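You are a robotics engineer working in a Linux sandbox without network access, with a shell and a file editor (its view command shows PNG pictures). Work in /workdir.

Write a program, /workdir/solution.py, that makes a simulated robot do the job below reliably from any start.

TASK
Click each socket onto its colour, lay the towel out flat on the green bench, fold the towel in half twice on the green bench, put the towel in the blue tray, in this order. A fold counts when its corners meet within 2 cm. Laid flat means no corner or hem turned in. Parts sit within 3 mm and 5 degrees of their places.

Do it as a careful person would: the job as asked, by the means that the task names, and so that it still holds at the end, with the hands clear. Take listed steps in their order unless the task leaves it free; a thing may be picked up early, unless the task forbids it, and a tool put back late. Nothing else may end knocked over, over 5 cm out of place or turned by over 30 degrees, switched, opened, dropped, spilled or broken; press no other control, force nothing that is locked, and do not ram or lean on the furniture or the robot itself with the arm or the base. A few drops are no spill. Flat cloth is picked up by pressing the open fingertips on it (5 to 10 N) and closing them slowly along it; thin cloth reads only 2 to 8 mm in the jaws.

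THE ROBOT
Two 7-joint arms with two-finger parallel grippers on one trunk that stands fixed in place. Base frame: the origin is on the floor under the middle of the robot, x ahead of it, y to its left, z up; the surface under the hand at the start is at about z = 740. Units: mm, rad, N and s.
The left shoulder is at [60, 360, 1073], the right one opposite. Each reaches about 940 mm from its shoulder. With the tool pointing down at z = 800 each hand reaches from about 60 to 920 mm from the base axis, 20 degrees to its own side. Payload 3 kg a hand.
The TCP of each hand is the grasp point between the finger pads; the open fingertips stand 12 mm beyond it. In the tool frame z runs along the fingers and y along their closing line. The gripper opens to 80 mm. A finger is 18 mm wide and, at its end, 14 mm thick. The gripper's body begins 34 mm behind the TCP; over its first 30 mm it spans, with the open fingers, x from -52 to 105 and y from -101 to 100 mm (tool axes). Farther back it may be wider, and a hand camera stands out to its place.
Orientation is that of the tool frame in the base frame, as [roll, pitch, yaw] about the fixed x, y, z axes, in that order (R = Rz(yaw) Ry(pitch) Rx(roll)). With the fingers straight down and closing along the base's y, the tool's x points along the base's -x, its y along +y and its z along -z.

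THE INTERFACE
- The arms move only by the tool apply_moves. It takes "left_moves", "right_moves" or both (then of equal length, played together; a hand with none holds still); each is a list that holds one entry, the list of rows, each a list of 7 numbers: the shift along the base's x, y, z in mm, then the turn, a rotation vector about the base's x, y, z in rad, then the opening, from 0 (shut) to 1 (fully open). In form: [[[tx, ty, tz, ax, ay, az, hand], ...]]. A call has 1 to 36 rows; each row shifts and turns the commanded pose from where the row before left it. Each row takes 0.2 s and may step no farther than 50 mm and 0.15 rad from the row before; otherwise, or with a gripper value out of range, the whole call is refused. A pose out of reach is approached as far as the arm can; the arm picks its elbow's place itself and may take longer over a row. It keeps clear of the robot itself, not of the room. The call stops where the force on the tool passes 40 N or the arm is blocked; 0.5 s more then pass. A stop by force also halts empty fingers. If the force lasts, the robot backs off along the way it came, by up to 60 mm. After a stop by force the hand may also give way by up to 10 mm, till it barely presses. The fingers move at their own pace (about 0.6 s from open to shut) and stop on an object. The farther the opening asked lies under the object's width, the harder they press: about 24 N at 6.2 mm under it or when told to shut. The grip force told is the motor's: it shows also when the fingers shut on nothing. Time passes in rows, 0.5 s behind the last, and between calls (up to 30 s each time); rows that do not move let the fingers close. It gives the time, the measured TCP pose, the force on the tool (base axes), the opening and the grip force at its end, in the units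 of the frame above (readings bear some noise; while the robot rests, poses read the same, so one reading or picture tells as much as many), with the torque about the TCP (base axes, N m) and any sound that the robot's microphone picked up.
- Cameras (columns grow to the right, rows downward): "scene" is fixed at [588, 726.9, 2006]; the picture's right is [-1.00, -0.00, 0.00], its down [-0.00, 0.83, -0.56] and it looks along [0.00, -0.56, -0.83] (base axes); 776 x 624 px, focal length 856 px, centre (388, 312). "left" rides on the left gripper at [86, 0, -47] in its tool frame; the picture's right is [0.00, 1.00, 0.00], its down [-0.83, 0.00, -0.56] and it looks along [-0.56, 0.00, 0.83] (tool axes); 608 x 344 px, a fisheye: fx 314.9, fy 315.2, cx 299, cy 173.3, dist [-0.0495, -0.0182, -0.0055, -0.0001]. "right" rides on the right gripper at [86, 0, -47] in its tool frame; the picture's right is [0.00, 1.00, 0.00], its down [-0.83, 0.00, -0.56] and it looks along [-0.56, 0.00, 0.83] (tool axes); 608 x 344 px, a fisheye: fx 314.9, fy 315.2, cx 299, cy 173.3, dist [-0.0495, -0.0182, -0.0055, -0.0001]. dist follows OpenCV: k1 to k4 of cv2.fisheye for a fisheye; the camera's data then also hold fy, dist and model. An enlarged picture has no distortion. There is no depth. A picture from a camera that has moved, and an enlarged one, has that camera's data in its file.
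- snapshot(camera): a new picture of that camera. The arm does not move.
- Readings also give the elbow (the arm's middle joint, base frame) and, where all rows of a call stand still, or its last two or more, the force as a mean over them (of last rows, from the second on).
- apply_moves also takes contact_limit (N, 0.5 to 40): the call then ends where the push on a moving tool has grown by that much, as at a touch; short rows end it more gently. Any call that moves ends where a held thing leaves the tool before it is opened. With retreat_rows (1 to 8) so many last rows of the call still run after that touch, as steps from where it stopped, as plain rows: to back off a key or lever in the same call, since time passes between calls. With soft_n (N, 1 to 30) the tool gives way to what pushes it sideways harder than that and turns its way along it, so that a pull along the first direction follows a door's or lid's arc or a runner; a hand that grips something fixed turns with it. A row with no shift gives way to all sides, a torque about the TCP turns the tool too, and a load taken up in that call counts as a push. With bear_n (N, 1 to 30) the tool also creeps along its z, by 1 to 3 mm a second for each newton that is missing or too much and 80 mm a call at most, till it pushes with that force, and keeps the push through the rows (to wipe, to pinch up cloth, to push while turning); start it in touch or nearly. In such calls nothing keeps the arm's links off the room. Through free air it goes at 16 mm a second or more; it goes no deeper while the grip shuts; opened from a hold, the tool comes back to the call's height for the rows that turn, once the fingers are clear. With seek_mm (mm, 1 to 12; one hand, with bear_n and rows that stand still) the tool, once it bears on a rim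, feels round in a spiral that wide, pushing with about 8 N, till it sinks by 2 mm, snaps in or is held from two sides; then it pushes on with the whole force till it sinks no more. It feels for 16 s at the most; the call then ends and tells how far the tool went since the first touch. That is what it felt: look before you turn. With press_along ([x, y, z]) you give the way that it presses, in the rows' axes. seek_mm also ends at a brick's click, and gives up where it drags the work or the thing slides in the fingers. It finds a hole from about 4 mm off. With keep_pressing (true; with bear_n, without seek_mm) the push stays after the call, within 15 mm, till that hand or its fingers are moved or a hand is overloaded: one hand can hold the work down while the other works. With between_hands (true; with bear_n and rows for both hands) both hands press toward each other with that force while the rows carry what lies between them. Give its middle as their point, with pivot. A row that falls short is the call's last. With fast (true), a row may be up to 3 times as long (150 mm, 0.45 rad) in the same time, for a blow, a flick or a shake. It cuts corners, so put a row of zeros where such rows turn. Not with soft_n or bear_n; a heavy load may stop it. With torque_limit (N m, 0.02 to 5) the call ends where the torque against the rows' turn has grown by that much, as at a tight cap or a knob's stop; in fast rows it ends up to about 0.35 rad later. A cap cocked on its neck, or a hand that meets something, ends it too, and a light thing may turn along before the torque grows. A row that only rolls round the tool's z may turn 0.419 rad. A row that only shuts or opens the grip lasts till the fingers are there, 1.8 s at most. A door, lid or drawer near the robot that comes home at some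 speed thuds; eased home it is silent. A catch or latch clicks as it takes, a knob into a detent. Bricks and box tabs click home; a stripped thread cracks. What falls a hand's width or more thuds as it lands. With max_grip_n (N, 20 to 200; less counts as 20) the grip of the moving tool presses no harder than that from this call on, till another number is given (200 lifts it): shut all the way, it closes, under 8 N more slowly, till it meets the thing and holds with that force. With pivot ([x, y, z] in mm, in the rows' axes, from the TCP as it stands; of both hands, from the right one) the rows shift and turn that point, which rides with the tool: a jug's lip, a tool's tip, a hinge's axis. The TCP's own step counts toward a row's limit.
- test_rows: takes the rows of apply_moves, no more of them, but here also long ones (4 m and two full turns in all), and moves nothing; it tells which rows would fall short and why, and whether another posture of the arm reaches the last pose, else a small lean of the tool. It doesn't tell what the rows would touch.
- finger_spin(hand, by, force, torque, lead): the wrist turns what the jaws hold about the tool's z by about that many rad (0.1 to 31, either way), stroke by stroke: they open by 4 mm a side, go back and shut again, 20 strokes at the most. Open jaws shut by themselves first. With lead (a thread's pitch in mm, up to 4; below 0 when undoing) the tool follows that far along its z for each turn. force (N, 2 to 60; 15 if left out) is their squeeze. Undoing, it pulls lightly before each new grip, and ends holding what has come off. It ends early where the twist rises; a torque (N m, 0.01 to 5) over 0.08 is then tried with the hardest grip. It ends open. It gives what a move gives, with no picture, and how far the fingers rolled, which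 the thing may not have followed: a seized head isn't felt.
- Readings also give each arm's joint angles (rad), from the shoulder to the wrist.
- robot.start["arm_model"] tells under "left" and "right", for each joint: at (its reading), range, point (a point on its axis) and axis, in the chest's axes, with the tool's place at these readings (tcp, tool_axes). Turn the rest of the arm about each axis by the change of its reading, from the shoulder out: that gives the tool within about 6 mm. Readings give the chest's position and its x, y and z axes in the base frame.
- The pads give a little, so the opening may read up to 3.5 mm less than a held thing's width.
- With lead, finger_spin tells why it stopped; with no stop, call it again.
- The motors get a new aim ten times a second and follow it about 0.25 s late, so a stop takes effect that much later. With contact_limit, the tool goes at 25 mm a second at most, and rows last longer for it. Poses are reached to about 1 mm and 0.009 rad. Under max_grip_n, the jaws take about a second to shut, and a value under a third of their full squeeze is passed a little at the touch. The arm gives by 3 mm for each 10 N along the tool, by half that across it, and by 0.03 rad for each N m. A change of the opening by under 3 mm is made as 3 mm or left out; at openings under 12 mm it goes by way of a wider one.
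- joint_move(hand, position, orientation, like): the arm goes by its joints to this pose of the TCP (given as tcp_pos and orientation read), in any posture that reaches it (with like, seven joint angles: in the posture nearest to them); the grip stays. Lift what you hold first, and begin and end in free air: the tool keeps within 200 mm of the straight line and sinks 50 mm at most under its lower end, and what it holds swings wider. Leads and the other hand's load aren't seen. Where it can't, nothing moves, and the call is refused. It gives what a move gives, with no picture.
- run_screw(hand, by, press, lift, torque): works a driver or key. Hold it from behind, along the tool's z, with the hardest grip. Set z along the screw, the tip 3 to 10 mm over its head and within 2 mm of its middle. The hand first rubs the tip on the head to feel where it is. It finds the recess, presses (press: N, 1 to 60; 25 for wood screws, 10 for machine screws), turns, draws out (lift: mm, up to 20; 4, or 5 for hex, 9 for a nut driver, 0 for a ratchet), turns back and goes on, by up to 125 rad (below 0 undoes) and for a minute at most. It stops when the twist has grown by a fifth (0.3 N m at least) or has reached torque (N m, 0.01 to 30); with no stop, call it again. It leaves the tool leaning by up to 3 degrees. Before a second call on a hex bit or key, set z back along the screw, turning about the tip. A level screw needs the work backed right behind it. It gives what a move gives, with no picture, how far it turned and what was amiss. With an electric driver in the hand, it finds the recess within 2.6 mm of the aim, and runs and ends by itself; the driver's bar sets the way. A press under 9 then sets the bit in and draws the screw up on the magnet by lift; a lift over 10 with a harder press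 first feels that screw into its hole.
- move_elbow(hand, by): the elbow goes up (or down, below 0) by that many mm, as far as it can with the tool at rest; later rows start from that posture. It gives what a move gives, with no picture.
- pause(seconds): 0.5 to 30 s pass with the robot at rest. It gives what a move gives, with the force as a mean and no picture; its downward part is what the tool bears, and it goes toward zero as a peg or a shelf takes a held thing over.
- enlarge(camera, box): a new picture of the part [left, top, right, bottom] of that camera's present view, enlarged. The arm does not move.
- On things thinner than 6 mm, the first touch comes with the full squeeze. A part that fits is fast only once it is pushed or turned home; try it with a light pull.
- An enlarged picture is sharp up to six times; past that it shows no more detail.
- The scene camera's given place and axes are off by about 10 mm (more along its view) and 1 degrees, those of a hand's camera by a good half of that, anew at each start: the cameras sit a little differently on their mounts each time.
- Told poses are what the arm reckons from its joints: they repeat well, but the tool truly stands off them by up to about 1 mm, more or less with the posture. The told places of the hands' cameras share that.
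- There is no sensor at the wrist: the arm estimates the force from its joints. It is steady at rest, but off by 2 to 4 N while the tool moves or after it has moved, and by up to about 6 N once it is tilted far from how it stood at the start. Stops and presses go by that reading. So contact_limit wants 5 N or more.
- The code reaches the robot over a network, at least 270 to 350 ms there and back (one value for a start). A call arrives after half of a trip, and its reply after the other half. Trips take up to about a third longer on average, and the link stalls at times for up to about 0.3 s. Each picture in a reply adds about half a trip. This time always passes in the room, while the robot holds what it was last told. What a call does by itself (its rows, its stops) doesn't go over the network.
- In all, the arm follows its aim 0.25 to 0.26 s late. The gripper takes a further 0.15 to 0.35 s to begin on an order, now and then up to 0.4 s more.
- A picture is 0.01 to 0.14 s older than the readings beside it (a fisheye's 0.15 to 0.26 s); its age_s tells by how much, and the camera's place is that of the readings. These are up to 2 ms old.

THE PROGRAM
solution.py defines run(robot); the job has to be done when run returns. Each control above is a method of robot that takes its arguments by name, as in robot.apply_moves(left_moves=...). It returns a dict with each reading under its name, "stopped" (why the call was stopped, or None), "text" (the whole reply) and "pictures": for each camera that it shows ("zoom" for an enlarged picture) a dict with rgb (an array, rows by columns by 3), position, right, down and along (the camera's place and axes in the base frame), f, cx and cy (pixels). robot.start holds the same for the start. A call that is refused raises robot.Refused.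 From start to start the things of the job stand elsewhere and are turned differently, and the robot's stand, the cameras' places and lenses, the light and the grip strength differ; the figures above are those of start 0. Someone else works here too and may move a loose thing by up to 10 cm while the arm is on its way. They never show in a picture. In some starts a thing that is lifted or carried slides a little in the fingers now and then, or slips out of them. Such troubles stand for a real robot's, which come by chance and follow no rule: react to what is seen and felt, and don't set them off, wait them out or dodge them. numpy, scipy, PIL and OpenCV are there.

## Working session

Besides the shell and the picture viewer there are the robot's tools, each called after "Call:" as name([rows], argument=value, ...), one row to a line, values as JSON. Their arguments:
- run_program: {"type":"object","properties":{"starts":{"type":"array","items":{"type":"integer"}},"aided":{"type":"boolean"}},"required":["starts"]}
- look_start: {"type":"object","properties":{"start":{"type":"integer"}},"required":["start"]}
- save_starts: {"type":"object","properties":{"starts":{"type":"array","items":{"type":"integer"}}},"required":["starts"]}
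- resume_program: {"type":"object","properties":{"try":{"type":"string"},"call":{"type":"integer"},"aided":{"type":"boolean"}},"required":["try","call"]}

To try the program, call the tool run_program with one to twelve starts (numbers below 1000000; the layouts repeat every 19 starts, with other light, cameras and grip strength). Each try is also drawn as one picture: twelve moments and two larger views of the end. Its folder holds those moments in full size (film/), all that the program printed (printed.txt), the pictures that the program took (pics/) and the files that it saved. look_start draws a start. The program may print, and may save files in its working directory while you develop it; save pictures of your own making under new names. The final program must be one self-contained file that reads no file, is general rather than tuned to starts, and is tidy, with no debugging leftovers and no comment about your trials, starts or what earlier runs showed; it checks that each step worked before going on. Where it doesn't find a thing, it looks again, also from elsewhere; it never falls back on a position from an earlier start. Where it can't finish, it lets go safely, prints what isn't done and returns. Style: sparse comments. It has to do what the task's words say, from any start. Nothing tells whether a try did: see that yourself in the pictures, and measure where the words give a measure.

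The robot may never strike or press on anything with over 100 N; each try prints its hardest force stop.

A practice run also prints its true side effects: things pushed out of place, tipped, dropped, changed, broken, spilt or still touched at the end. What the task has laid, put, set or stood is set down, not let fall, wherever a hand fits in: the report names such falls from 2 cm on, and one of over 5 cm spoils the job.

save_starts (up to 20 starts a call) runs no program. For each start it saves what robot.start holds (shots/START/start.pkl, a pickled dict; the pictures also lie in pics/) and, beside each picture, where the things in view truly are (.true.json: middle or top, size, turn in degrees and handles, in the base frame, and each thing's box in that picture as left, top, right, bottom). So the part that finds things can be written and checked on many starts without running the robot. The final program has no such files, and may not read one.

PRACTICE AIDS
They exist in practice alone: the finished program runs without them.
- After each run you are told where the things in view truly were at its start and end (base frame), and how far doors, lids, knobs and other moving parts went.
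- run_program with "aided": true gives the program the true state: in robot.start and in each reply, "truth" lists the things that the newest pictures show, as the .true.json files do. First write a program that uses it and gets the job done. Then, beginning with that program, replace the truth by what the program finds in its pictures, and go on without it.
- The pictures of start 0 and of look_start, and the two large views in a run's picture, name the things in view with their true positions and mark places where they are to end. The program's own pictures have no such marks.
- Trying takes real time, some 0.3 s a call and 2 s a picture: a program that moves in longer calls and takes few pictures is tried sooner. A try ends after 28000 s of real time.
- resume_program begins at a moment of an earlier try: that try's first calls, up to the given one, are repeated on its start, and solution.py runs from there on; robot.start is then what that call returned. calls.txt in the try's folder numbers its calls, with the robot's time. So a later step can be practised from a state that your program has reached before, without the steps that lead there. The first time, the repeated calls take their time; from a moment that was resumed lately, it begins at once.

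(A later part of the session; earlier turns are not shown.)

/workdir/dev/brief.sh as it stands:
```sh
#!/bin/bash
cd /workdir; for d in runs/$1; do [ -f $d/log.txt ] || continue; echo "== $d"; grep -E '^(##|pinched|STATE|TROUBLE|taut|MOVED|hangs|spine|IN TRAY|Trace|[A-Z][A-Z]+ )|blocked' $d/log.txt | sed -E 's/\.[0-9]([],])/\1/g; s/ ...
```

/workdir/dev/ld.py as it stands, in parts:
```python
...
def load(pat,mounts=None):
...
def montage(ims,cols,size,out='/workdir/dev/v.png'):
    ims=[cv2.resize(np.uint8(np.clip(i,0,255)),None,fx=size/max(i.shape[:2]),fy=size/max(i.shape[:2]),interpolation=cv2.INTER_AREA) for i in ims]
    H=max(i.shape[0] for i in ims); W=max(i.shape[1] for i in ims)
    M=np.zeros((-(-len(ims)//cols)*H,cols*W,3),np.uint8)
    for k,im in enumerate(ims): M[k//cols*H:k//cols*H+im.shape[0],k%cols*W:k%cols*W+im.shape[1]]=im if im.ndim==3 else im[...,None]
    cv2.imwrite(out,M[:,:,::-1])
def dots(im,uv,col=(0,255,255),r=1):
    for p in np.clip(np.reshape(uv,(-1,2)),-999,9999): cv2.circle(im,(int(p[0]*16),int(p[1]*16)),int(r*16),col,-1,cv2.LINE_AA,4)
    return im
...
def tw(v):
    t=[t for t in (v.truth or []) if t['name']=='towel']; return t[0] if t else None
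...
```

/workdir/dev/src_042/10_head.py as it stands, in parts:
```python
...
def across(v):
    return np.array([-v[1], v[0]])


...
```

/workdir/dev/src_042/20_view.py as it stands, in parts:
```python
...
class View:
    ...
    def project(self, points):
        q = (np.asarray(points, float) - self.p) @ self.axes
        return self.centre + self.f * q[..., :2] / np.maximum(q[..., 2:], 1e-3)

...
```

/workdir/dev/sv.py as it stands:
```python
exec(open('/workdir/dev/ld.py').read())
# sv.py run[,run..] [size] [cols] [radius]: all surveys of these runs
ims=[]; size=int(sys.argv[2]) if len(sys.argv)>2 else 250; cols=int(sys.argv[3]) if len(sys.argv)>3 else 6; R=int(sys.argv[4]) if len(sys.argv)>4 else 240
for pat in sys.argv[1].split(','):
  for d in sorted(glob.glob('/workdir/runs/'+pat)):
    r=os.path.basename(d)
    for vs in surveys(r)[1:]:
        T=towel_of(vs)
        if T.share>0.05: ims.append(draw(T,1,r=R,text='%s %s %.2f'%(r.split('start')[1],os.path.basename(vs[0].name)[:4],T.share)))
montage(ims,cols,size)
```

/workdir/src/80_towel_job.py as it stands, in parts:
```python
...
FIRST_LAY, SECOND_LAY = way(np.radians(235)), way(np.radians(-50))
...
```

```bash
cd /workdir; ls -d runs/04[5-9]*; for d in runs/04[56]_*; do cut -c1-200 $d/log.txt | grep -v views_round; done
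```

```text
runs/045_start2
runs/046_start18
RESUMED 042_start2:89 206.90
  #1 t=212 14  (l [673.2,-101.7,1104.5] (-1 -2 0) 79.80 0) (r [417.4,-390.4,1106.8] (1 1 -2) 79.90 0)   | left hand out of reach, approached as far as the arm can: row 14 (row 14: the arm is stretched
  #4 t=217 12  (l [417.4,-85.6,1106.0] (0 0 -1) 79.80 0) (r [677.9,-375.4,1106.5] (-1 1 -2) 79.90 0)   | stops so far: 1, the hardest at 40 N
STATE 0.52 open 0.52 z [1, 14, 2, 1] d [13, 370, 6, 371, 366, 375] [189.2,381.1,188.5,373.8] [3.8,7.4,1.9,3.5] [0.93,2.0,0.33,2.27] [11.6,7.9,7.0,2.8]
## fold 2
  #7 t=225 16  (l [589.0,-180.0,815.2] (-1 -1 -1) 51.80 0) (r [493.2,-313.8,815.3] (0 1 0) 51.90 0)   | stops so far: 1, the hardest at 40 N
  #8 v005_genexpr left
  #9 v006_genexpr right
  #10 t=228 2  (l [588.0,-181.1,766.8] (0 -1 0) 51.80 0) (r [495.5,-314.0,766.4] (0 0 0) 51.90 0)   | stops so far: 1, the hardest at 40 N
  #11 t=230 3 {'contact_limit': 9} (l [589.1,-181.2,756.3] (0 0 0) 51.80 0) (r [493.7,-314.6,755.3] (-1 1 -1) 51.90 0)   | stops so far: 1, the hardest at 40 N
  #12 t=231 6 {'bear_n': 5} (l [587.9,-183.4,754.8] (1 1 5) 51.80 0)   | left hand out of reach, approached as far as the arm can: row 3 (row 3: the arm would meet the robot's body; short by 1.0 mm an
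  #13 t=232 1  (l [587.4,-182.8,764.8] (0 0 0) 51.80 0)   | stops so far: 1, the hardest at 40 N
  #14 t=234 2  (l [592.5,-177.4,769.2] (-1 -1 -1) 51.80 0) (r [494.0,-313.8,766.7] (0 0 0) 51.90 0)   | stops so far: 1, the hardest at 40 N
  #15 t=235 3 {'contact_limit': 9} (l [592.7,-175.6,756.7] (0 -1 -1) 51.80 0) (r [495.0,-313.5,755.6] (0 0 0) 51.90 0)   | stops so far: 1, the hardest at 40 N
  #16 t=246 11 {'bear_n': 7} (l [592.2,-177.7,755.6] (1 0 7) 4.30 6) (r [495.9,-313.2,754.7] (-1 -1 8) 3.90 34)   | stops so far: 1, the hardest at 40 N
  #17 t=248 4  (l [592.2,-177.7,755.6] (1 1 7) 4.30 6) (r [495.8,-313.2,754.7] (0 0 6) 3.90 34)   | stops so far: 1, the hardest at 40 N
pinched (4.30 3.90)
  #18 t=255 32  (l [213.2,-14.7,875.8] (0 -6 -2) 3.90 5) (r [210.3,-186.3,878.2] (1 4 0) 3.90 34)   | stops so far: 1, the hardest at 40 N
  #19 v007_fold_again scene
hangs (3.90 3.90) v007_fold_again open 0.06 z [-46, -44, -43, -49] d [18, 31, 8, 11, 14, 29]
  #20 t=261 25  (l [588.0,-206.3,767.5] (-2 0 2) 4.10 5) (r [454.2,-316.2,767.5] (2 1 0) 3.90 34)   | stops so far: 1, the hardest at 40 N
  #21 t=263 1  (l [587.8,-206.3,767.0] (1 -1 -2) 30.10 0) (r [454.0,-316.9,766.5] (1 0 -1) 29.90 0)   | stops so far: 1, the hardest at 40 N
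  #22 t=265 5  (l [604.0,-225.8,811.4] (0 -1 -1) 30.10 0) (r [470.0,-336.5,811.6] (0 2 -1) 29.90 0)   | stops so far: 1, the hardest at 40 N
  #23 t=266 3  (l [642.7,-193.8,850.4] (0 -1 -2) 30.10 0) (r [431.5,-368.2,849.5] (1 1 1) 29.90 0)   | stops so far: 1, the hardest at 40 N
  #24 t=269 7  (l [675.6,-103.4,1097.7] (-1 0 -2) 79.80 0) (r [417.6,-388.4,1107.1] (0 1 0) 79.80 0)   | left hand out of reach, approached as far as the arm can: row 7 (row 7: the arm is stretched; s
  #27 t=274 12  (l [417.6,-86.2,1107.2] (-1 0 0) 79.80 0) (r [678.0,-376.4,1107.6] (-1 3 2) 79.80 0)   | stops so far: 1, the hardest at 40 N
  #30 t=279 joint_move {'hand': 'left', 'position': [417.6, -86.2, 1107.2], 'orientation': [3.134, 0.0, 2.243], 'like': [0.8951814021642779, 0.047061827006481205, 0.0, 1.89, 0.0, 1.204530826583312, -0
straightened left [-0.47,0.48,1.57,1.89,-0.51,1.29,0.35] [0.82,0.05,0.08,1.91,-0.01,1.18,0.0] 1.34
STATE 0.26 open 0.27 z [3, 17, 1, 1] d [14, 18, 9, 3, 8, 16] [192.9,189.3,187.4,185.8] [7.1,5.3,3.2,5.6] [0.86,0.43,0.87,0.31] [12.1,5.8,13.4,19.4]
  #31 t=283 16  (l [398.9,560.4,1069.9] (0 -1 0) 79.80 0)   | stops so far: 1, the hardest at 40 N
  #32 t=287 15  (r [544.5,-638.1,1085.0] (1 1 0) 79.80 0)   | stops so far: 1, the hardest at 40 N
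  #33 v012_overlook right
tray [560.0,-621.3] 0.00 0.81
## tow
  #34 t=292 13  (l [400.0,559.8,1069.9] (-1 0 0) 39.70 0) (r [520.6,-271.9,813.7] (0 0 0) 39.80 0)   | stops so far: 1, the hardest at 40 N
  #35 v013_genexpr right
  #36 t=293 2  (r [519.7,-271.9,766.8] (-2 2 0) 39.80 0)   | stops so far: 1, the hardest at 40 N
  #37 t=295 3 {'contact_limit': 9} (r [520.8,-271.9,755.6] (-1 0 2) 39.90 0)   | stops so far: 1, the hardest at 40 N
  #38 t=299 14 {'bear_n': 8} (r [512.2,-258.6,760.8] (0 -2 10) 8.10 32)   | stops so far: 1, the hardest at 40 N
  #39 t=300 2  (r [512.2,-258.5,760.8] (0 -2 10) 8.10 31)   | stops so far: 1, the hardest at 40 N
spine 8.10
  #40 t=306 26  (r [559.4,-687.4,768.0] (0 3 10) 4.20 34)   | stops so far: 1, the hardest at 40 N
  #41 t=309 1  (r [560.4,-687.8,770.1] (0 3 0) 30.20 0)   | stops so far: 1, the hardest at 40 N
  #42 t=311 2  (r [557.9,-687.1,852.9] (1 0 0) 30.20 0)   | stops so far: 1, the hardest at 40 N
  #43 t=313 7  (r [357.0,-682.4,1011.5] (1 1 -1) 79.90 0)   | stops so far: 1, the hardest at 40 N
  #44 v014_overlook right
  #45 t=319 19  (r [695.9,-760.8,1011.6] (0 2 0) 79.90 0)   | right hand out of reach, approached as far as the arm can: row 19 (row 19: the arm is stretched; short by 21.0 mm and 0.122 rad) | stops s
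  #46 v015_overlook right
IN TRAY 0.25 open 0.26 z [8, 20, 5, 6] d [12, 17, 7, 2, 6, 14] [192.7,186.4,182.5,186.4] [9.9,2.7,1.5,3.2] [0.75,1.27,3.8,0.56] -19.00
real time 569.88
RESUMED 042_start18:103 232.80
  #1 t=238 14  (l [680.7,-53.7,1106.8] (0 1 1) 80.00 0) (r [418.4,-342.6,1106.5] (0 1 0) 80.00 0)  
  #4 t=242 12  (l [420.2,-35.0,1106.7] (0 1 1) 80.00 0) (r [679.3,-327.1,1106.5] (-1 2 -2) 80.00 0)  
STATE 0.51 open 0.52 z [1, 1, 2, 6] d [370, 4, 371, 8, 368, 373] [187.8,378.1,187.6,373.8] [2.81,3.79,1.75,1.82] [0.65,0.84,1.13,0.84] [9.3,3.7,3.1,13.4]
## fold 2
  #7 t=248 16  (l [587.5,-136.3,815.5] (0 1 1) 51.90 0) (r [493.1,-268.1,814.7] (1 2 -2) 51.90 0)  
  #8 v005_genexpr left
  #9 v006_genexpr right
  #10 t=251 2  (l [587.0,-138.0,767.3] (0 1 2) 51.90 0) (r [493.7,-269.0,766.9] (0 1 -2) 51.90 0)  
  #11 t=253 3 {'contact_limit': 9} (l [588.5,-138.1,755.5] (0 2 4) 51.90 0) (r [494.1,-268.0,755.7] (0 0 -1) 51.90 0)  
  #12 t=255 6 {'bear_n': 5} (l [584.0,-144.3,755.2] (0 2 6) 51.90 0)  
  #13 t=256 1  (l [583.3,-144.3,765.1] (0 1 1) 51.90 0)  
  #14 t=257 2  (l [590.8,-133.6,768.5] (0 0 0) 51.90 0) (r [494.7,-268.6,766.4] (2 0 -3) 51.90 0)  
  #15 t=258 3 {'contact_limit': 9} (l [591.7,-132.6,757.4] (0 2 1) 51.90 0) (r [493.5,-269.0,755.5] (1 1 -2) 51.90 0)  
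  #16 t=269 11 {'bear_n': 7} (l [592.0,-134.5,756.1] (0 1 7) 4.30 43) (r [494.2,-268.2,754.3] (0 0 7) 5.50 9)  
  #17 t=270 4  (l [592.0,-134.5,756.1] (0 1 8) 4.30 42) (r [494.2,-268.2,754.3] (0 0 7) 5.50 9)  
pinched (4.30 5.50)
  #18 t=278 32  (l [210.8,31.5,876.0] (0 -4 0) 4.30 42) (r [209.4,-137.0,878.1] (-1 8 -1) 5.50 8)  
  #19 v007_fold_again scene
hangs (4.30 5.50) v007_fold_again open 0.06 z [-47, -48, -42, -43] d [11, 10, 38, 20, 19, 31]
  #20 t=284 25  (l [585.7,-157.5,767.6] (-1 0 1) 4.30 42) (r [453.1,-266.9,766.3] (3 1 -1) 5.50 8)  
  #21 t=286 1  (l [585.9,-157.2,767.5] (0 0 -1) 30.20 0) (r [452.6,-268.5,765.7] (0 -1 -2) 30.40 0)  
  #22 t=288 5  (l [601.6,-176.6,812.7] (0 1 0) 30.20 0) (r [468.2,-287.6,811.1] (0 -1 -2) 30.40 0)  
  #23 t=289 3  (l [640.5,-144.1,849.7] (-1 1 0) 30.20 0) (r [430.3,-319.5,849.9] (0 0 0) 30.40 0)  
  #24 t=291 7  (l [680.3,-52.6,1107.3] (2 3 -1) 79.80 0) (r [418.4,-342.7,1105.8] (0 0 -2) 80.00 0)  
  #27 t=296 12  (l [419.3,-35.8,1106.5] (0 0 -1) 79.80 0) (r [679.9,-327.3,1107.1] (-1 0 -1) 80.00 0)  
  #30 t=301 joint_move {'hand': 'left', 'position': [419.3, -35.8, 1106.5], 'orientation': [3.138, -0.007, 2.246], 'like': [0.8336985363958914, -0.06068795330383542, 0.0, 2.028, 0.0, 1.174280606893628
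straightened left [-0.8,0.42,1.78,2.03,-0.44,1.25,0.26] [0.85,-0.06,-0.01,2.05,-0.01,1.17,-0.05] 1.16
STATE 0.25 open 0.27 z [3, 4, 6, 2] d [5, 5, 11, 15, 7, 15] [189.5,180.9,188.4,180.5] [5.4,1.9,4.7,1.8] [0.83,0.57,1.35,1.04] [12.4,9.4,22.4,26.8]
  #31 t=305 15  (l [399.2,559.3,1070.0] (-1 0 2) 79.80 0)  
  #32 t=309 15  (r [548.1,-591.6,1084.6] (-1 0 -1) 80.00 0)  
  #33 v012_overlook right
tray [563.0,-573.0] 0.00 0.88
## tow
  #34 t=313 13  (l [400.1,559.9,1069.9] (-1 1 0) 39.70 0) (r [518.2,-216.7,814.5] (-1 0 -1) 40.00 0)  
  #35 v013_genexpr right
  #36 t=315 2  (r [519.0,-216.8,766.9] (0 -1 0) 40.00 0)  
  #37 t=316 3 {'contact_limit': 9} (r [519.3,-216.0,755.4] (-1 -1 -2) 40.00 0)  
  #38 t=320 14 {'bear_n': 8} (r [509.6,-202.3,755.6] (2 -1 8) 2.00 42)  
  #39 t=322 2  (r [509.6,-202.3,755.6] (2 -1 8) 2.00 41)  
spine 2.00
  #40 t=328 27  (r [560.6,-638.6,763.2] (-1 1 -2) 2.00 42)  
  #41 t=329 1  (r [560.3,-638.9,763.1] (-2 1 -2) 29.90 0)  
  #42 t=331 3  (r [561.0,-639.1,860.3] (0 1 -2) 29.90 0)  
  #43 t=333 7  (r [357.9,-636.1,1011.6] (0 1 -2) 80.00 0)  
  #44 v014_overlook right
  #45 t=339 19  (r [719.7,-717.0,1011.0] (-1 0 -1) 80.00 0)  
  #46 v015_overlook right
IN TRAY 0.26 open 0.27 z [26, 34, 13, 19] d [12, 38, 26, 13, 29, 25] [183.4,186.5,190.5,194.8] [3.0,9.5,4.9,9.2] [1.47,3.17,2.29,2.01] 11.76
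Traceback (most recent call last):
  File "solution.py", line 1953, in run
    try: _run(_Spy(robot))
         ~~~~^^^^^^^^^^^^^
  File "solution.py", line 1913, in run
    job.put_in_tray(P)
    ~~~~~~~~~~~~~~~^^^
  File "solution.py", line 1870, in put_in_tray
    self.check_in_tray()
    ~~~~~~~~~~~~~~~~~~^^
  File "solution.py", line 1877, in check_in_tray
    raise Trouble("the towel does not lie neatly in the tray")
<run_path>.Trouble: the towel does not lie neatly in the tray

real time 763.00
```

```bash
cd /workdir; cat > dev/show.py <<'EOF'
exec(open('/workdir/dev/ld.py').read())
vs=[v for p in sys.argv[1].split(',') for v in load(p)]
ims=[]
for v in vs:
    im=np.uint8(v.img).copy()
    if tw(v) and len(sys.argv)>4: dots(im,v.project(np.array(tw(v)['own_corners'])),(0,255,255),3)
    ims.append(im)
montage(ims,int(sys.argv[3]),int(sys.argv[2]))
EOF
python3 dev/show.py '045_start2/v007*,045_start2/v008*,045_start2/v013*,045_start2/v014*,046_start18/v007*,046_start18/v008*,046_start18/v013*,046_start18/v014*' 480 4 1
python3 - <<'EOF'
exec(open('/workdir/dev/ld.py').read())
for r in ('045_start2','046_start18'):
    for n in ('v011*','v015*'):
        C=np.array(tw(load(r+'/'+n)[0])['own_corners']); l=SECOND_LAY if n=='v011*' else np.array([0,-1.])
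        print(r,n,np.c_[(C[:,:2]-C[:,:2].mean(0))@np.c_[l,-across(l)],C[:,2]-740].round().tolist())
EOF
```

```text
045_start2 v011* [[-1.0, 1.0, 3.0], [-3.0, 1.0, 17.0], [6.0, -3.0, 1.0], [-3.0, 1.0, 1.0]]
045_start2 v015* [[0.0, 1.0, 8.0], [-2.0, 2.0, 20.0], [4.0, -4.0, 5.0], [-2.0, 1.0, 6.0]]
046_start18 v011* [[-1.0, 5.0, 3.0], [-5.0, 2.0, 4.0], [-2.0, -2.0, 6.0], [8.0, -6.0, 2.0]]
046_start18 v015* [[-6.0, 2.0, 26.0], [-7.0, 12.0, 34.0], [20.0, -5.0, 13.0], [-6.0, -9.0, 19.0]]
```

View /workdir/dev/v.png

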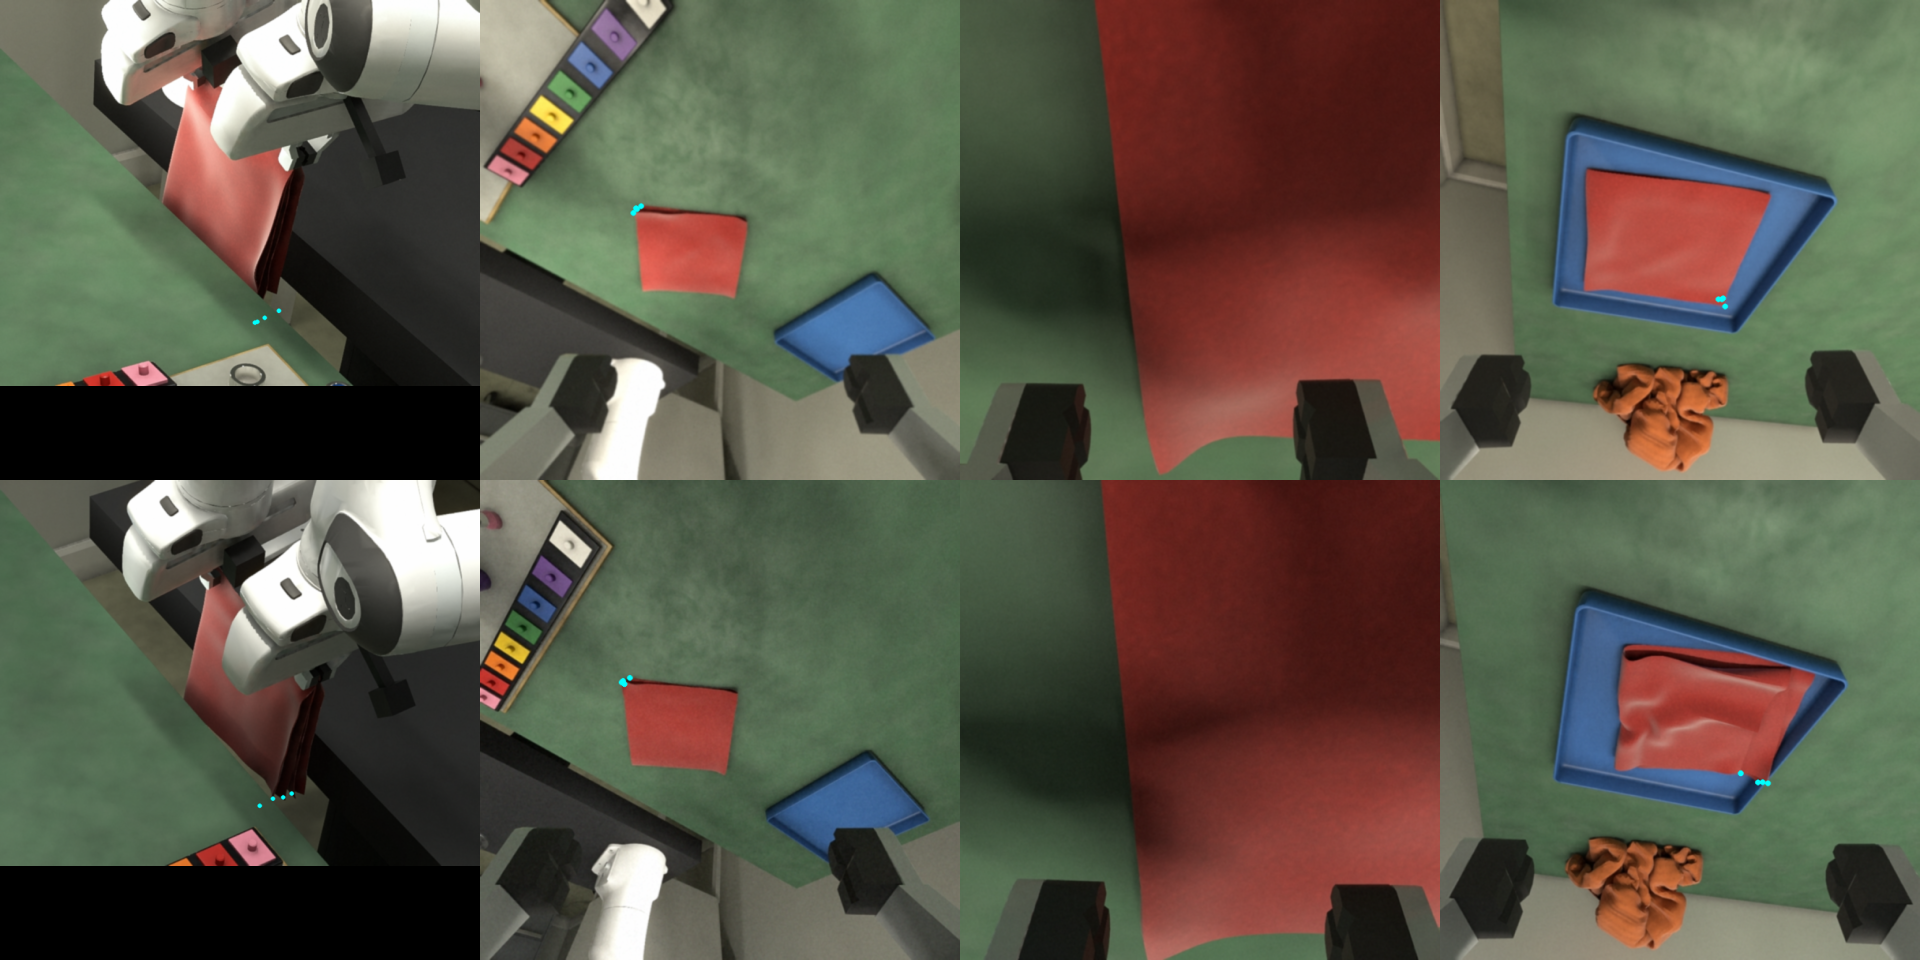

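```bash
cd /workdir; for d in runs/03[0-9]_* runs/04[0-6]_*; do if grep -q '^spine' $d/log.txt; then echo "== $d"; grep -B40 -A12 '^spine' $d/log.txt | grep -E "^spine|^STATE 0.2|^IN TRAY|14 \{'bear_n|  #[0-9]+ t=[0-9]+ 2[0-9]  \(r" | cut -c1-125; fi; done
```

```text
== runs/037_start4
STATE 0.25 open 0.26 z [1, 18, 22, 19] d [27, 37, 14, 28, 41, 29] [194.9,184.3,182.5,184.8] [10.7,3.7,7.4,6.7] [1.0,0.6,0.7,4
  #191 t=447 14 {'bear_n': 8} (r [565.7,-88.2,756.2] (2 -2 9) 15.00 21)  
spine 15.00
  #193 t=454 26  (r [586.8,-520.2,765.5] (0 2 3) 4.50 12)  
IN TRAY 0.24 open 0.25 z [5, 23, 26, 23] d [19, 41, 11, 31, 39, 33] [198.6,173.1,171.7,182.6] [2.7,3.3,7.2,2.7] [0.66,2.04,3.
== runs/042_start14
STATE 0.26 open 0.27 z [1, 23, 6, 1] d [26, 19, 9, 20, 26, 23] [188.6,184.5,191.0,188.6] [5.4,12.1,2.9,4.7] [0.96,0.39,0.45,0
  #155 t=341 14 {'bear_n': 8} (r [540.3,-185.4,755.8] (2 -2 8) 7.70 12)   | stops so far: 1, the hardest at 40 N
spine 7.70
  #157 t=348 26  (r [556.1,-623.7,765.8] (1 0 3) 6.00 8)   | stops so far: 1, the hardest at 40 N
IN TRAY 0.26 open 0.26 z [5, 25, 12, 6] d [21, 20, 6, 12, 14, 24] [187.5,184.2,182.1,196.1] [9.3,4.4,4.1,4.2] [1.07,0.97,1.4,
== runs/042_start18
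STATE 0.25 open 0.27 z [3, 4, 6, 1] d [7, 4, 13, 13, 9, 15] [191.7,182.1,189.2,182.3] [4.9,3.5,3.3,1.9] [0.49,0.42,0.48,0.76]
  #140 t=327 14 {'bear_n': 8} (r [540.7,-199.8,756.4] (2 -2 8) 12.20 38)  
spine 12.50
  #142 t=334 26  (r [562.0,-639.0,766.8] (-1 2 5) 3.20 42)  
IN TRAY 0.25 open 0.27 z [7, 11, 10, 6] d [4, 20, 9, 11, 19, 13] [183.4,180.3,185.8,196.6] [8.7,6.6,6.7,6.1] [1.3,4.3,5.8,1.6
== runs/042_start2
STATE 0.26 open 0.27 z [3, 17, 1, 1] d [15, 25, 15, 3, 14, 16] [190.9,187.3,191.3,188.1] [7.2,4.2,4.1,5.5] [0.58,0.32,0.63,0.
  #125 t=292 14 {'bear_n': 8} (r [546.6,-254.8,757.5] (2 0 9) 8.20 26)   | stops so far: 1, the hardest at 40 N
spine 8.20
  #127 t=300 26  (r [558.1,-687.2,765.5] (0 1 2) 4.60 35)   | stops so far: 1, the hardest at 40 N
IN TRAY 0.25 open 0.26 z [7, 20, 5, 5] d [21, 26, 7, 2, 6, 22] [189.4,181.5,185.4,183.7] [5.4,3.1,1.6,5.6] [0.98,2.88,2.53,1.
== runs/042_start3
STATE 0.26 open 0.27 z [1, 8, 2, 1] d [25, 7, 3, 22, 20, 8] [190.0,185.7,190.6,188.5] [5.8,3.3,5.6,5.3] [0.83,0.3,1.06,0.93]
  #174 t=410 14 {'bear_n': 8} (r [541.6,-191.5,756.1] (2 -6 7) 8.80 19)  
spine 8.80
  #176 t=417 26  (r [558.4,-627.2,765.3] (-1 -1 5) 7.00 13)  
IN TRAY 0.25 open 0.26 z [5, 11, 7, 5] d [11, 4, 3, 8, 7, 6] [192.3,181.2,181.1,180.1] [6.1,4.5,1.5,4.7] [0.76,0.29,2.35,0.65
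== runs/042_start7
STATE 0.25 open 0.27 z [1, 4, 4, 1] d [20, 23, 18, 17, 4, 23] [189.7,183.4,188.5,186.5] [5.5,3.5,3.2,3.2] [1.16,0.28,0.73,0.9
  #204 t=467 14 {'bear_n': 8} (r [566.2,-173.0,756.0] (0 -2 8) 13.60 29)  
spine 13.60
  #206 t=475 26  (r [583.3,-606.2,765.7] (-2 1 5) 3.80 8)  
IN TRAY 0.25 open 0.26 z [8, 8, 13, 5] d [24, 22, 9, 7, 9, 27] [192.2,182.5,184.8,191.7] [10.6,3.6,5.1,7.5] [1.24,1.03,3.59,0
== runs/042_start8
STATE 0.25 open 0.27 z [10, 8, 2, 9] d [3, 9, 21, 24, 10, 26] [189.2,184.8,188.6,185.6] [6.5,3.7,3.1,3.9] [0.39,0.38,0.61,0.7
  #208 t=495 14 {'bear_n': 8} (r [541.8,-144.6,756.3] (3 -1 11) 12.30 41)  
spine 12.30
  #210 t=502 26  (r [560.4,-583.2,770.9] (-1 5 14) 3.90 44)  
IN TRAY 0.26 open 0.26 z [16, 14, 9, 12] d [17, 6, 13, 4, 15, 17] [190.5,184.6,181.5,198.5] [10.3,4.6,3.2,3.4] [1.74,0.59,3.4
== runs/045_start2
STATE 0.26 open 0.27 z [3, 17, 1, 1] d [14, 18, 9, 3, 8, 16] [192.9,189.3,187.4,185.8] [7.1,5.3,3.2,5.6] [0.86,0.43,0.87,0.31
  #38 t=299 14 {'bear_n': 8} (r [512.2,-258.6,760.8] (0 -2 10) 8.10 32)   | stops so far: 1, the hardest at 40 N
spine 8.10
  #40 t=306 26  (r [559.4,-687.4,768.0] (0 3 10) 4.20 34)   | stops so far: 1, the hardest at 40 N
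IN TRAY 0.25 open 0.26 z [8, 20, 5, 6] d [12, 17, 7, 2, 6, 14] [192.7,186.4,182.5,186.4] [9.9,2.7,1.5,3.2] [0.75,1.27,3.8,0.5
== runs/046_start18
STATE 0.25 open 0.27 z [3, 4, 6, 2] d [5, 5, 11, 15, 7, 15] [189.5,180.9,188.4,180.5] [5.4,1.9,4.7,1.8] [0.83,0.57,1.35,1.04]
  #38 t=320 14 {'bear_n': 8} (r [509.6,-202.3,755.6] (2 -1 8) 2.00 42)  
spine 2.00
  #40 t=328 27  (r [560.6,-638.6,763.2] (-1 1 -2) 2.00 42)  
IN TRAY 0.26 open 0.27 z [26, 34, 13, 19] d [12, 38, 26, 13, 29, 25] [183.4,186.5,190.5,194.8] [3.0,9.5,4.9,9.2] [1.47,3.17,2
```

```bash
cd /workdir; dev/brief.sh '042_start10' 130 | grep -vE '^(pinched|taut)' | head -40; python3 dev/sv.py '042_start10' 320 6
```

```text
== runs/042_start10
STATE 0.44 open 0.46 z [1,1,1,14] d [166,134,324,253,148,410] [385,188,367,192] [66,80,31,17] [52,59,10,49]
## by one right [465,-84] 0.94 1:1
STATE 0.49 open 0.50 z [1,3,1,1] d [367,193,244,227,177,398] [439,137,457,261] [4,7,70,139] [11,56,82,86]
## spread 1 (([496,-7] 0.15 3:56) ([679,-222] 0.77 0:0))
TROUBLE a hand did not get through: out of reach
STATE 0.49 open 0.50 z [1,3,1,1] d [367,193,244,227,177,398] [438,137,456,261] [4,7,70,139] [11,56,82,85]
## by one right [377,-427] 0.57 1:1
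STATE 0.36 open 0.38 z [1,1,1,1] d [331,263,161,108,69,393] [442,95,447,184] [46,27,34,89] [30,19,54,62]
## spread -1 (([456,-90] 0.08 3:110) ([391,-441] 0.71 1:1))
STATE 0.45 open 0.46 z [1,21,3,10] d [371,345,114,153,45,375] [260,372,257,349] [30,5,14,175] [9,2,123,123]
## spread -1 (([473,-123] 0.96 0:2) ([739,-378] 0.22 1:2))
TROUBLE the towel slipped out of the fingers
STATE 0.31 open 0.33 z [1,36,6,1] d [280,313,44,91,68,356] [403,92,412,167] [65,28,37,45] [50,30,28,55]
## by one right [359,-396] 0.36 1:15
STATE 0.26 open 0.28 z [17,22,3,1] d [318,257,129,26,110,338] [371,56,355,175] [61,6,51,17] [40,33,32,42]
## spread -1 (([515,-157] 0.31 2:53) ([359,-423] 0.27 1:14))
TROUBLE the towel slipped out of the fingers
STATE 0.25 open 0.27 z [14,2,11,1] d [320,280,78,16,68,325] [357,67,356,158] [64,2,44,35] [38,35,27,42]
## spread -1 (([513,-152] 0.15 2:16) ([353,-376] 0.29 1:3))
TROUBLE the towel slipped out of the fingers
STATE 0.28 open 0.31 z [18,25,36,1] d [294,324,111,113,119,395] [353,34,412,198] [6,4,17,49] [18,11,27,24]
## by one right [639,-134] 0.90 3:0
TROUBLE the towel slipped out of the fingers
STATE 0.29 open 0.31 z [7,5,32,1] d [299,335,104,112,118,400] [390,32,385,184] [32,10,12,24] [37,6,7,28]
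## spread -1 (([547,-101] 0.62 2:27) ([374,-417] 0.35 1:2))
STATE 0.38 open 0.41 z [10,1,5,1] d [320,335,198,102,168,421] [231,463,43,404] [46,33,8,27] [17,17,19,35]
## spread 1 (([757,-3] 0.04 2:40) ([743,-367] 0.33 1:1))
STATE 0.75 open 0.75 z [3,9,1,26] d [329,328,359,185,376,460] [382,278,315,325] [12,31,6,3] [3,2,5,0]
## spread 1 (([738,-41] 0.78 2:1) ([749,-370] 0.15 1:2))
STATE 0.79 open 0.79 z [3,11,1,24] d [340,357,363,187,384,479] [275,337,337,381] [23,4,3,9] [2.16,3.01,1.56,1.62]
## spread 1 (([743,-25] 0.65 2:0) ([744,-374] 0.23 1:8))
STATE 0.78 open 0.78 z [2,10,1,24] d [333,344,364,200,394,471] [387,281,318,341] [15,21,4,7] [3,1,5,4]
## spread 1 (([742,-30] 0.60 2:0) ([752,-375] 0.18 1:2))
STATE 0.78 open 0.78 z [3,14,1,23] d [336,338,365,187,384,469] [382,272,330,337] [10,20,4,8] [1.69,1.74,3.46,2.93]
## spread 1 (([742,-26] 0.75 2:0) ([753,-364] 0.28 1:1))
STATE 0.80 open 0.79 z [2,11,4,23] d [340,343,359,201,387,478] [369,282,339,344] [9,21,2,2] [1,2,3,11]
## spread 1 (([736,-33] 0.39 2:1) ([765,-375] 0.26 1:0))
TROUBLE the towel would not lie flat
END open 0.68 z [7,18,4,23] d [329,337,351,196,412,438]
```

View /workdir/dev/v.png

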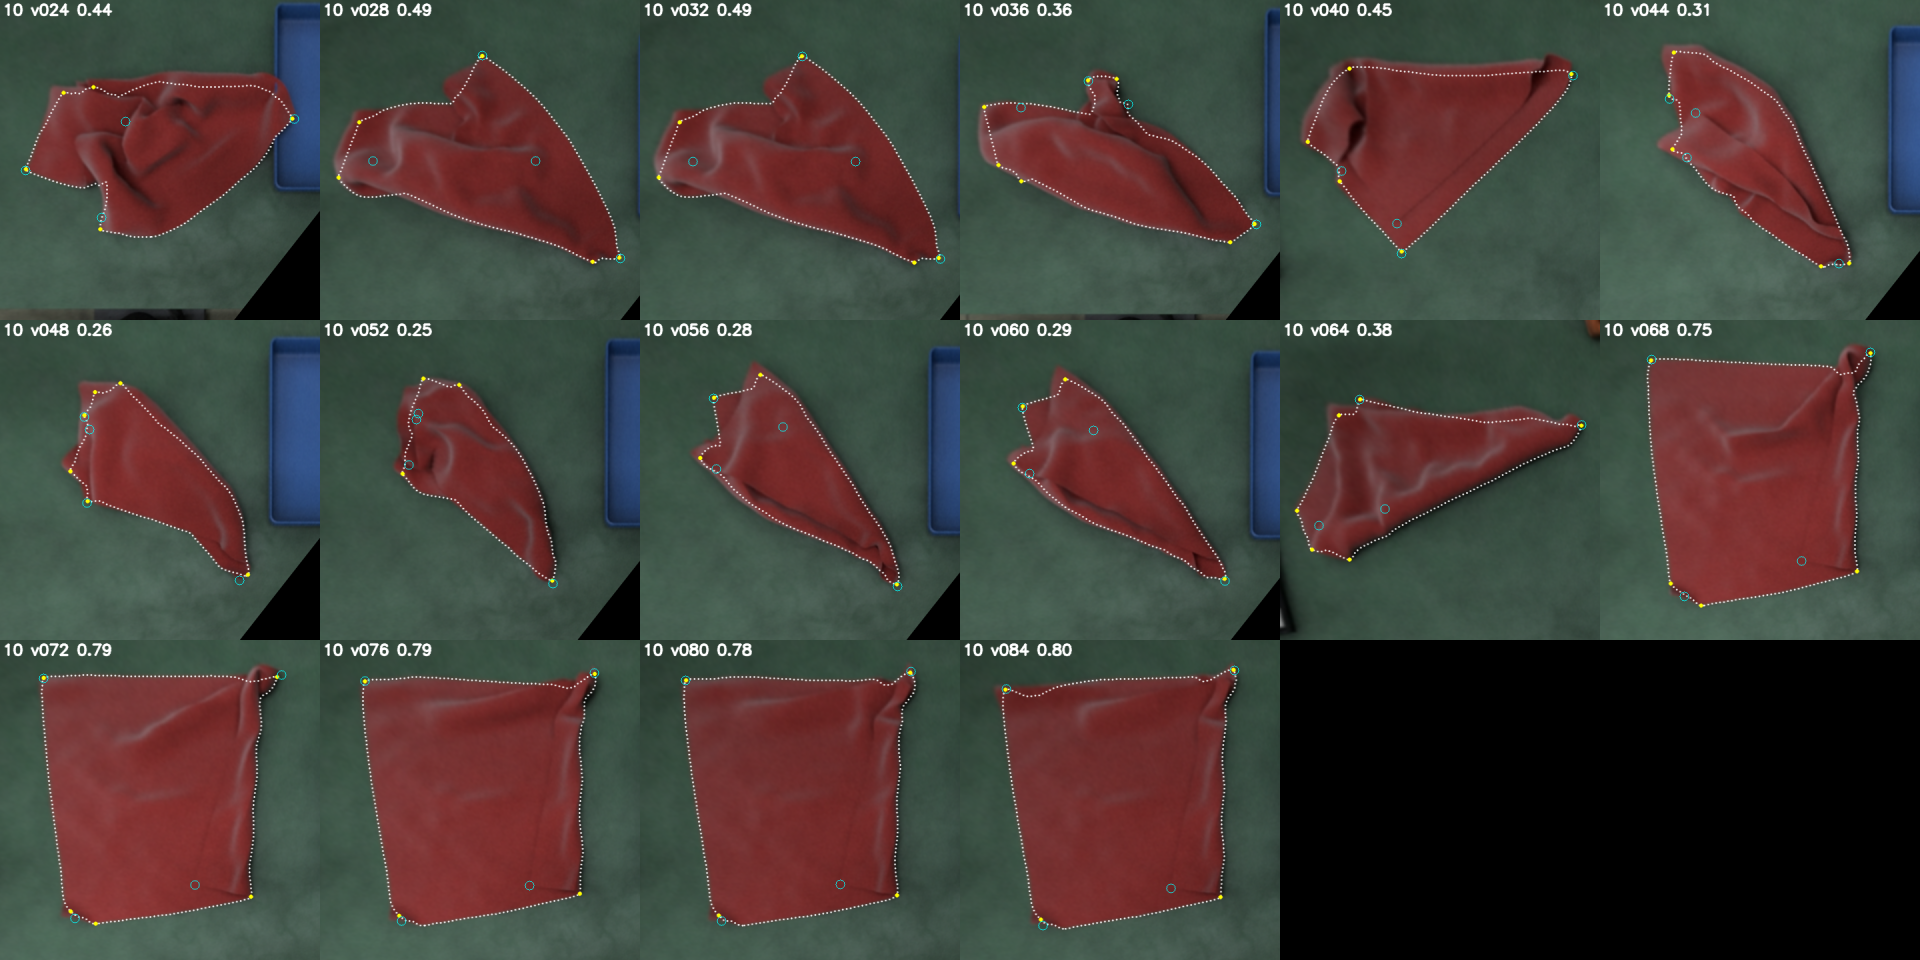

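```bash
cd /workdir; grep -B9 'TROUBLE the towel slipped' runs/042_start10/log.txt | grep -vE 'views_round' | cut -c1-170; echo; grep -h -B1 '^wall' runs/042_*/log.txt | grep -v '^wall' | grep -v '^--' | cut -c1-90 | head -14; echo; grep -h -E "bear_n': [789]\}" runs/04[24]_*/log.txt | grep -oE '\) [0-9.]+ [0-9]+\)' | tr -d '()' | sort -n | awk '{printf "%s:%s ",$1,$2}' | fold -w 200
```

```text
STATE 0.45 open 0.46 z [1, 21, 3, 10] d [371, 345, 114, 153, 45, 375] [260.0,372.4,257.5,349.3] [30.8,5.8,14.3,175.2] [9.4,2.4,123.5,123.7]
## spread -1 (([473.3,-123.3] 0.96 0:2) ([739.4,-378.0] 0.22 1:2))
  #121 t=284 11  (l [509.3,-144.5,815.5] (0 1 1) 42.00 0) (r [711.8,-348.4,814.5] (-3 1 1) 42.00 0)  
  #122 t=285 2  (l [509.4,-145.6,766.1] (0 0 0) 42.00 0) (r [712.7,-349.3,766.8] (-1 1 2) 42.00 0)  
  #123 t=286 3 {'contact_limit': 9} (l [509.8,-144.2,755.1] (-1 -1 2) 42.00 0) (r [710.8,-348.8,754.9] (-1 0 3) 42.00 0)  
  #124 t=296 10 {'bear_n': 7} (l [511.0,-145.7,754.3] (-2 2 8) 0.80 1) (r [711.3,-348.7,754.7] (0 2 7) 1.60 35)  
  #125 t=297 4  (l [511.0,-145.7,754.3] (-2 2 8) 0.80 0) (r [711.3,-348.7,754.7] (0 2 7) 1.60 35)  
pinched (0.80 1.60)
  #126 t=301 15  (l [539.3,-72.6,1121.4] (0 0 -2) 0.80 0) (r [539.1,-336.9,1121.8] (1 1 -2) 1.60 35)  
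TROUBLE the towel slipped out of the fingers
--
STATE 0.26 open 0.28 z [17, 22, 3, 1] d [318, 257, 129, 26, 110, 338] [371.5,56.7,355.0,175.1] [61.1,6.5,51.3,17.0] [40.6,33.9,32.2,42.6]
## spread -1 (([515.4,-157.9] 0.31 2:53) ([359.5,-423.7] 0.27 1:14))
  #154 t=375 21  (l [487.8,-199.9,815.4] (0 2 -1) 41.60 0) (r [381.6,-392.9,814.8] (1 -1 1) 42.00 0)  
  #155 t=378 2  (l [487.7,-198.5,766.1] (2 0 0) 41.60 0) (r [382.3,-393.7,765.6] (-1 0 1) 42.00 0)  
  #156 t=379 3 {'contact_limit': 9} (l [487.6,-199.2,756.3] (0 -1 4) 41.60 0) (r [381.2,-392.3,755.3] (-1 0 0) 42.00 0)  
  #157 t=398 10 {'bear_n': 7} (l [488.3,-200.0,762.1] (-1 -2 7) 4.40 35) (r [381.2,-391.9,754.8] (-1 0 7) 7.60 5)  
  #158 t=400 4  (l [488.2,-200.0,762.1] (-1 -3 7) 4.40 35) (r [381.2,-391.9,754.8] (-1 0 7) 7.60 5)  
pinched (4.40 7.60)
  #159 t=401 15  (l [488.3,-193.2,811.2] (0 0 1) 2.40 35) (r [389.1,-389.2,814.5] (0 0 -2) 0.00 25) stopped in row 3 (right hand): the held thing left the tool; the comma
TROUBLE the towel slipped out of the fingers
--
STATE 0.25 open 0.27 z [14, 2, 11, 1] d [320, 280, 78, 16, 68, 325] [357.3,67.3,356.1,158.9] [64.3,2.5,44.3,35.8] [38.1,35.3,27.2,42.7]
## spread -1 (([513.8,-152.4] 0.15 2:16) ([353.7,-376.3] 0.29 1:3))
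  #170 t=424 17  (l [496.9,-187.6,815.1] (0 0 0) 41.60 0) (r [389.7,-351.8,815.8] (0 1 1) 42.00 0)  
  #171 t=426 2  (l [499.2,-187.5,766.7] (0 -1 0) 41.60 0) (r [387.9,-351.2,765.6] (-1 1 -1) 42.00 0)  
  #172 t=429 3 {'contact_limit': 9} (l [499.3,-188.5,760.0] (2 0 2) 41.60 0) (r [388.2,-350.5,755.4] (-1 2 3) 42.00 0) stopped in row 3 (left hand): the force on the tool
  #173 t=444 10 {'bear_n': 7} (l [498.8,-188.3,759.1] (1 -1 7) 1.60 0) (r [389.0,-351.4,754.7] (-1 2 8) 8.40 4)  
  #174 t=445 4  (l [498.8,-188.3,759.1] (0 -1 7) 1.60 0) (r [389.0,-351.4,754.7] (-1 2 7) 8.40 4)  
pinched (1.60 8.40)
  #175 t=449 15  (l [540.1,-99.6,1122.9] (-2 -1 0) 0.00 27) (r [540.2,-310.2,1124.5] (-2 -1 -1) 3.20 26)  
TROUBLE the towel slipped out of the fingers
--
  #188 t=486 21  (l [398.8,560.2,1070.3] (0 0 0) 41.60 0) (r [601.5,-155.1,815.0] (-2 -1 1) 42.00 0)  
  #189 t=487 2  (r [601.5,-154.9,767.1] (-1 1 1) 42.00 0)  
  #190 t=489 3 {'contact_limit': 9} (r [601.6,-155.3,755.5] (-1 1 3) 42.00 0)  
  #191 t=497 10 {'bear_n': 7} (r [601.5,-155.1,754.7] (-1 -2 7) 1.60 0)  
  #192 t=499 4  (r [601.5,-155.1,754.7] (-1 -2 7) 1.60 0)  
pinched (1.60)
  #193 t=501 2  (l [400.2,560.5,1070.0] (1 -1 0) 79.60 0)  
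  #194 t=509 36  (r [604.0,-120.8,1154.8] (0 1 -1) 0.00 27)  
  #195 t=513 16  (r [398.3,-393.9,764.6] (-1 1 0) 0.00 27)  
TROUBLE the towel slipped out of the fingers

  #45 t=84 3  (r [501.3,-595.2,763.9] (1 0 1) 3.10 24)  
  #330 t=775 3  (r [557.1,-691.6,764.8] (1 0 1) 2.80 24)   | stops so far: 1, the hardest 
  #45 t=81 3  (r [568.0,-505.1,764.2] (2 -1 1) 2.90 36)  
  #275 t=651 3  (r [688.5,-606.7,765.5] (1 -3 2) 2.90 36)  
  #47 t=88 3  (r [561.1,-352.1,764.2] (-1 -1 2) 2.80 35)  
  #334 t=887 3  (r [691.4,-585.4,764.7] (-1 0 2) 2.80 35)   | stops so far: 1, the hardest
  #48 t=89 3  (r [640.2,-478.3,763.1] (-1 0 -1) 2.80 34)  
  #372 t=926 3  (r [583.3,-539.6,763.3] (1 2 0) 2.80 34)  
  #45 t=82 3  (r [487.5,-608.0,764.7] (0 -1 4) 2.90 32)  
  #169 t=373 3  (r [557.6,-685.2,763.6] (0 -1 2) 2.90 32)   | stops so far: 1, the hardest
  #45 t=83 3  (r [553.4,-598.2,763.5] (1 1 0) 2.90 42)  
  #154 t=362 3  (r [563.0,-701.0,764.9] (1 1 2) 2.90 42)  
  #47 t=89 3  (r [573.0,-417.4,763.6] (0 0 1) 2.90 34)  
  #139 t=325 3  (r [688.3,-621.3,764.3] (1 1 0) 2.90 34)   | stops so far: 1, the hardest 

0.00:1 0.00:19 0.00:19 0.00:19 0.00:20 0.00:23 0.00:24 0.00:25 0.00:26 0.80:1 1.10:0 1.40:2 1.40:37 1.60:0 1.60:0 1.60:0 1.60:35 1.80:0 1.80:34 1.90:0 1.90:24 1.90:25 2.00:0 2.00:21 2.00:26 2.00:26 2.
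00:26 2.00:35 2.00:42 2.00:6 2.00:9 2.20:13 2.20:16 2.20:17 2.20:32 2.20:33 2.20:35 2.20:4 2.20:6 2.20:8 2.20:9 2.30:10 2.30:20 2.30:24 2.30:25 2.30:26 2.30:26 2.30:30 2.30:30 2.30:31 2.30:36 2.30:36 
2.30:36 2.30:37 2.30:42 2.30:44 2.30:5 2.30:7 2.30:7 2.30:9 2.40:11 2.40:11 2.40:13 2.40:14 2.40:15 2.40:16 2.40:17 2.40:17 2.40:18 2.40:19 2.40:25 2.40:25 2.40:25 2.40:28 2.40:30 2.40:31 2.40:31 2.40
:31 2.40:31 2.40:34 2.40:34 2.40:34 2.40:34 2.40:36 2.40:5 2.50:1 2.50:11 2.50:16 2.50:16 2.50:16 2.50:2 2.50:20 2.50:21 2.50:22 2.50:23 2.50:23 2.50:23 2.50:24 2.50:24 2.50:24 2.50:24 2.50:26 2.50:28
 2.50:34 2.50:34 2.50:34 2.50:34 2.50:36 2.50:36 2.60:1 2.60:10 2.60:11 2.60:11 2.60:12 2.60:14 2.60:15 2.60:16 2.60:16 2.60:16 2.60:16 2.60:16 2.60:16 2.60:17 2.60:17 2.60:19 2.60:20 2.60:20 2.60:22 
2.60:22 2.60:23 2.60:23 2.60:24 2.60:24 2.60:24 2.60:24 2.60:24 2.60:24 2.60:24 2.60:24 2.60:25 2.60:25 2.60:25 2.60:25 2.60:25 2.60:30 2.60:30 2.60:30 2.60:31 2.60:31 2.60:31 2.60:32 2.60:32 2.60:32 
2.60:32 2.60:34 2.60:34 2.60:34 2.60:36 2.60:37 2.60:37 2.60:4 2.60:42 2.60:7 2.60:8 2.60:8 2.60:9 2.70:10 2.70:10 2.70:10 2.70:10 2.70:10 2.70:10 2.70:10 2.70:11 2.70:11 2.70:11 2.70:12 2.70:12 2.70:
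12 2.70:13 2.70:16 2.70:16 2.70:19 2.70:24 2.70:24 2.70:25 2.70:6 2.70:6 2.70:6 2.70:7 2.70:7 2.70:7 2.70:8 2.70:8 2.70:8 2.70:9 2.70:9 2.70:9 2.80:10 2.80:10 2.80:10 2.80:10 2.80:11 2.80:11 2.80:11 2
.80:12 2.80:12 2.80:12 2.80:12 2.80:12 2.80:12 2.80:13 2.80:14 2.80:14 2.80:14 2.80:14 2.80:15 2.80:15 2.80:15 2.80:15 2.80:16 2.80:16 2.80:17 2.80:17 2.80:19 2.80:26 2.80:26 2.80:3 2.80:34 2.80:4 2.8
0:4 2.80:5 2.80:5 2.80:6 2.80:6 2.80:6 2.80:6 2.80:8 2.80:8 2.80:8 2.80:8 2.80:9 2.80:9 2.80:9 2.80:9 2.90:10 2.90:10 2.90:10 2.90:10 2.90:12 2.90:12 2.90:12 2.90:13 2.90:15 2.90:15 2.90:16 2.90:17 2.
90:18 2.90:3 2.90:30 2.90:5 2.90:6 2.90:6 2.90:6 2.90:6 2.90:7 2.90:7 2.90:8 2.90:8 2.90:8 2.90:9 2.90:9 3.00:10 3.00:12 3.00:12 3.00:12 3.00:13 3.00:15 3.00:16 3.00:3 3.00:4 3.00:4 3.00:5 3.00:5 3.00
:6 3.00:6 3.00:7 3.00:8 3.10:12 3.10:17 3.10:24 3.10:3 3.10:3 3.10:5 3.10:5 3.10:6 3.10:6 3.10:6 3.10:6 3.10:7 3.10:7 3.10:7 3.10:7 3.10:8 3.10:8 3.10:9 3.10:9 3.20:11 3.20:12 3.20:18 3.20:5 3.20:6 3.
20:6 3.20:6 3.30:34 3.40:10 3.40:17 3.40:18 3.40:27 3.40:3 3.40:3 3.40:4 3.40:4 3.40:5 3.40:5 3.40:6 3.40:7 3.40:9 3.50:11 3.50:18 3.60:10 3.60:13 3.60:26 3.60:3 3.60:35 3.60:36 3.60:44 3.60:8 3.60:8 
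3.70:6 3.70:6 3.70:9 3.80:10 3.80:14 3.80:30 3.80:4 3.80:4 3.80:42 3.80:6 3.80:8 3.90:34 4.00:24 4.00:37 4.10:30 4.10:33 4.20:10 4.20:24 4.20:25 4.20:26 4.20:26 4.20:26 4.20:31 4.20:37 4.20:44 4.30:6 
4.40:35 4.40:4 4.60:25 4.60:7 4.70:24 4.80:23 4.80:25 4.80:7 4.90:31 5.00:18 5.00:5 5.20:5 5.70:7 5.80:19 5.80:6 6.00:15 6.10:10 6.10:9 6.20:10 6.20:12 6.20:22 6.40:14 6.50:11 6.80:13 7.20:4 7.30:1 7.
60:5 7.70:12 8.10:0 8.20:1 8.20:18 8.20:26 8.40:1 8.40:4 8.80:0 8.80:17 8.80:19 9.30:20 9.80:1 10.20:0 10.20:1 10.50:1 10.60:0 12.10:36 12.20:38 12.30:41 12.40:31 12.60:22 12.90:24 13.20:24 13.40:26 1
3.50:24 13.60:2 13.60:29 13.90:1 14.20:0 15.10:0 15.20:0 15.30:1 15.80:2 15.90:1 16.10:0 16.80:1 16.90:1 17.60:0 17.90:0 18.00:0 18.10:0 18.50:0 23.50:0 24.10:0 24.10:0 26.00:0 33.60:0 33.60:0 33.60:0
 34.10:0 47.70:0 
```

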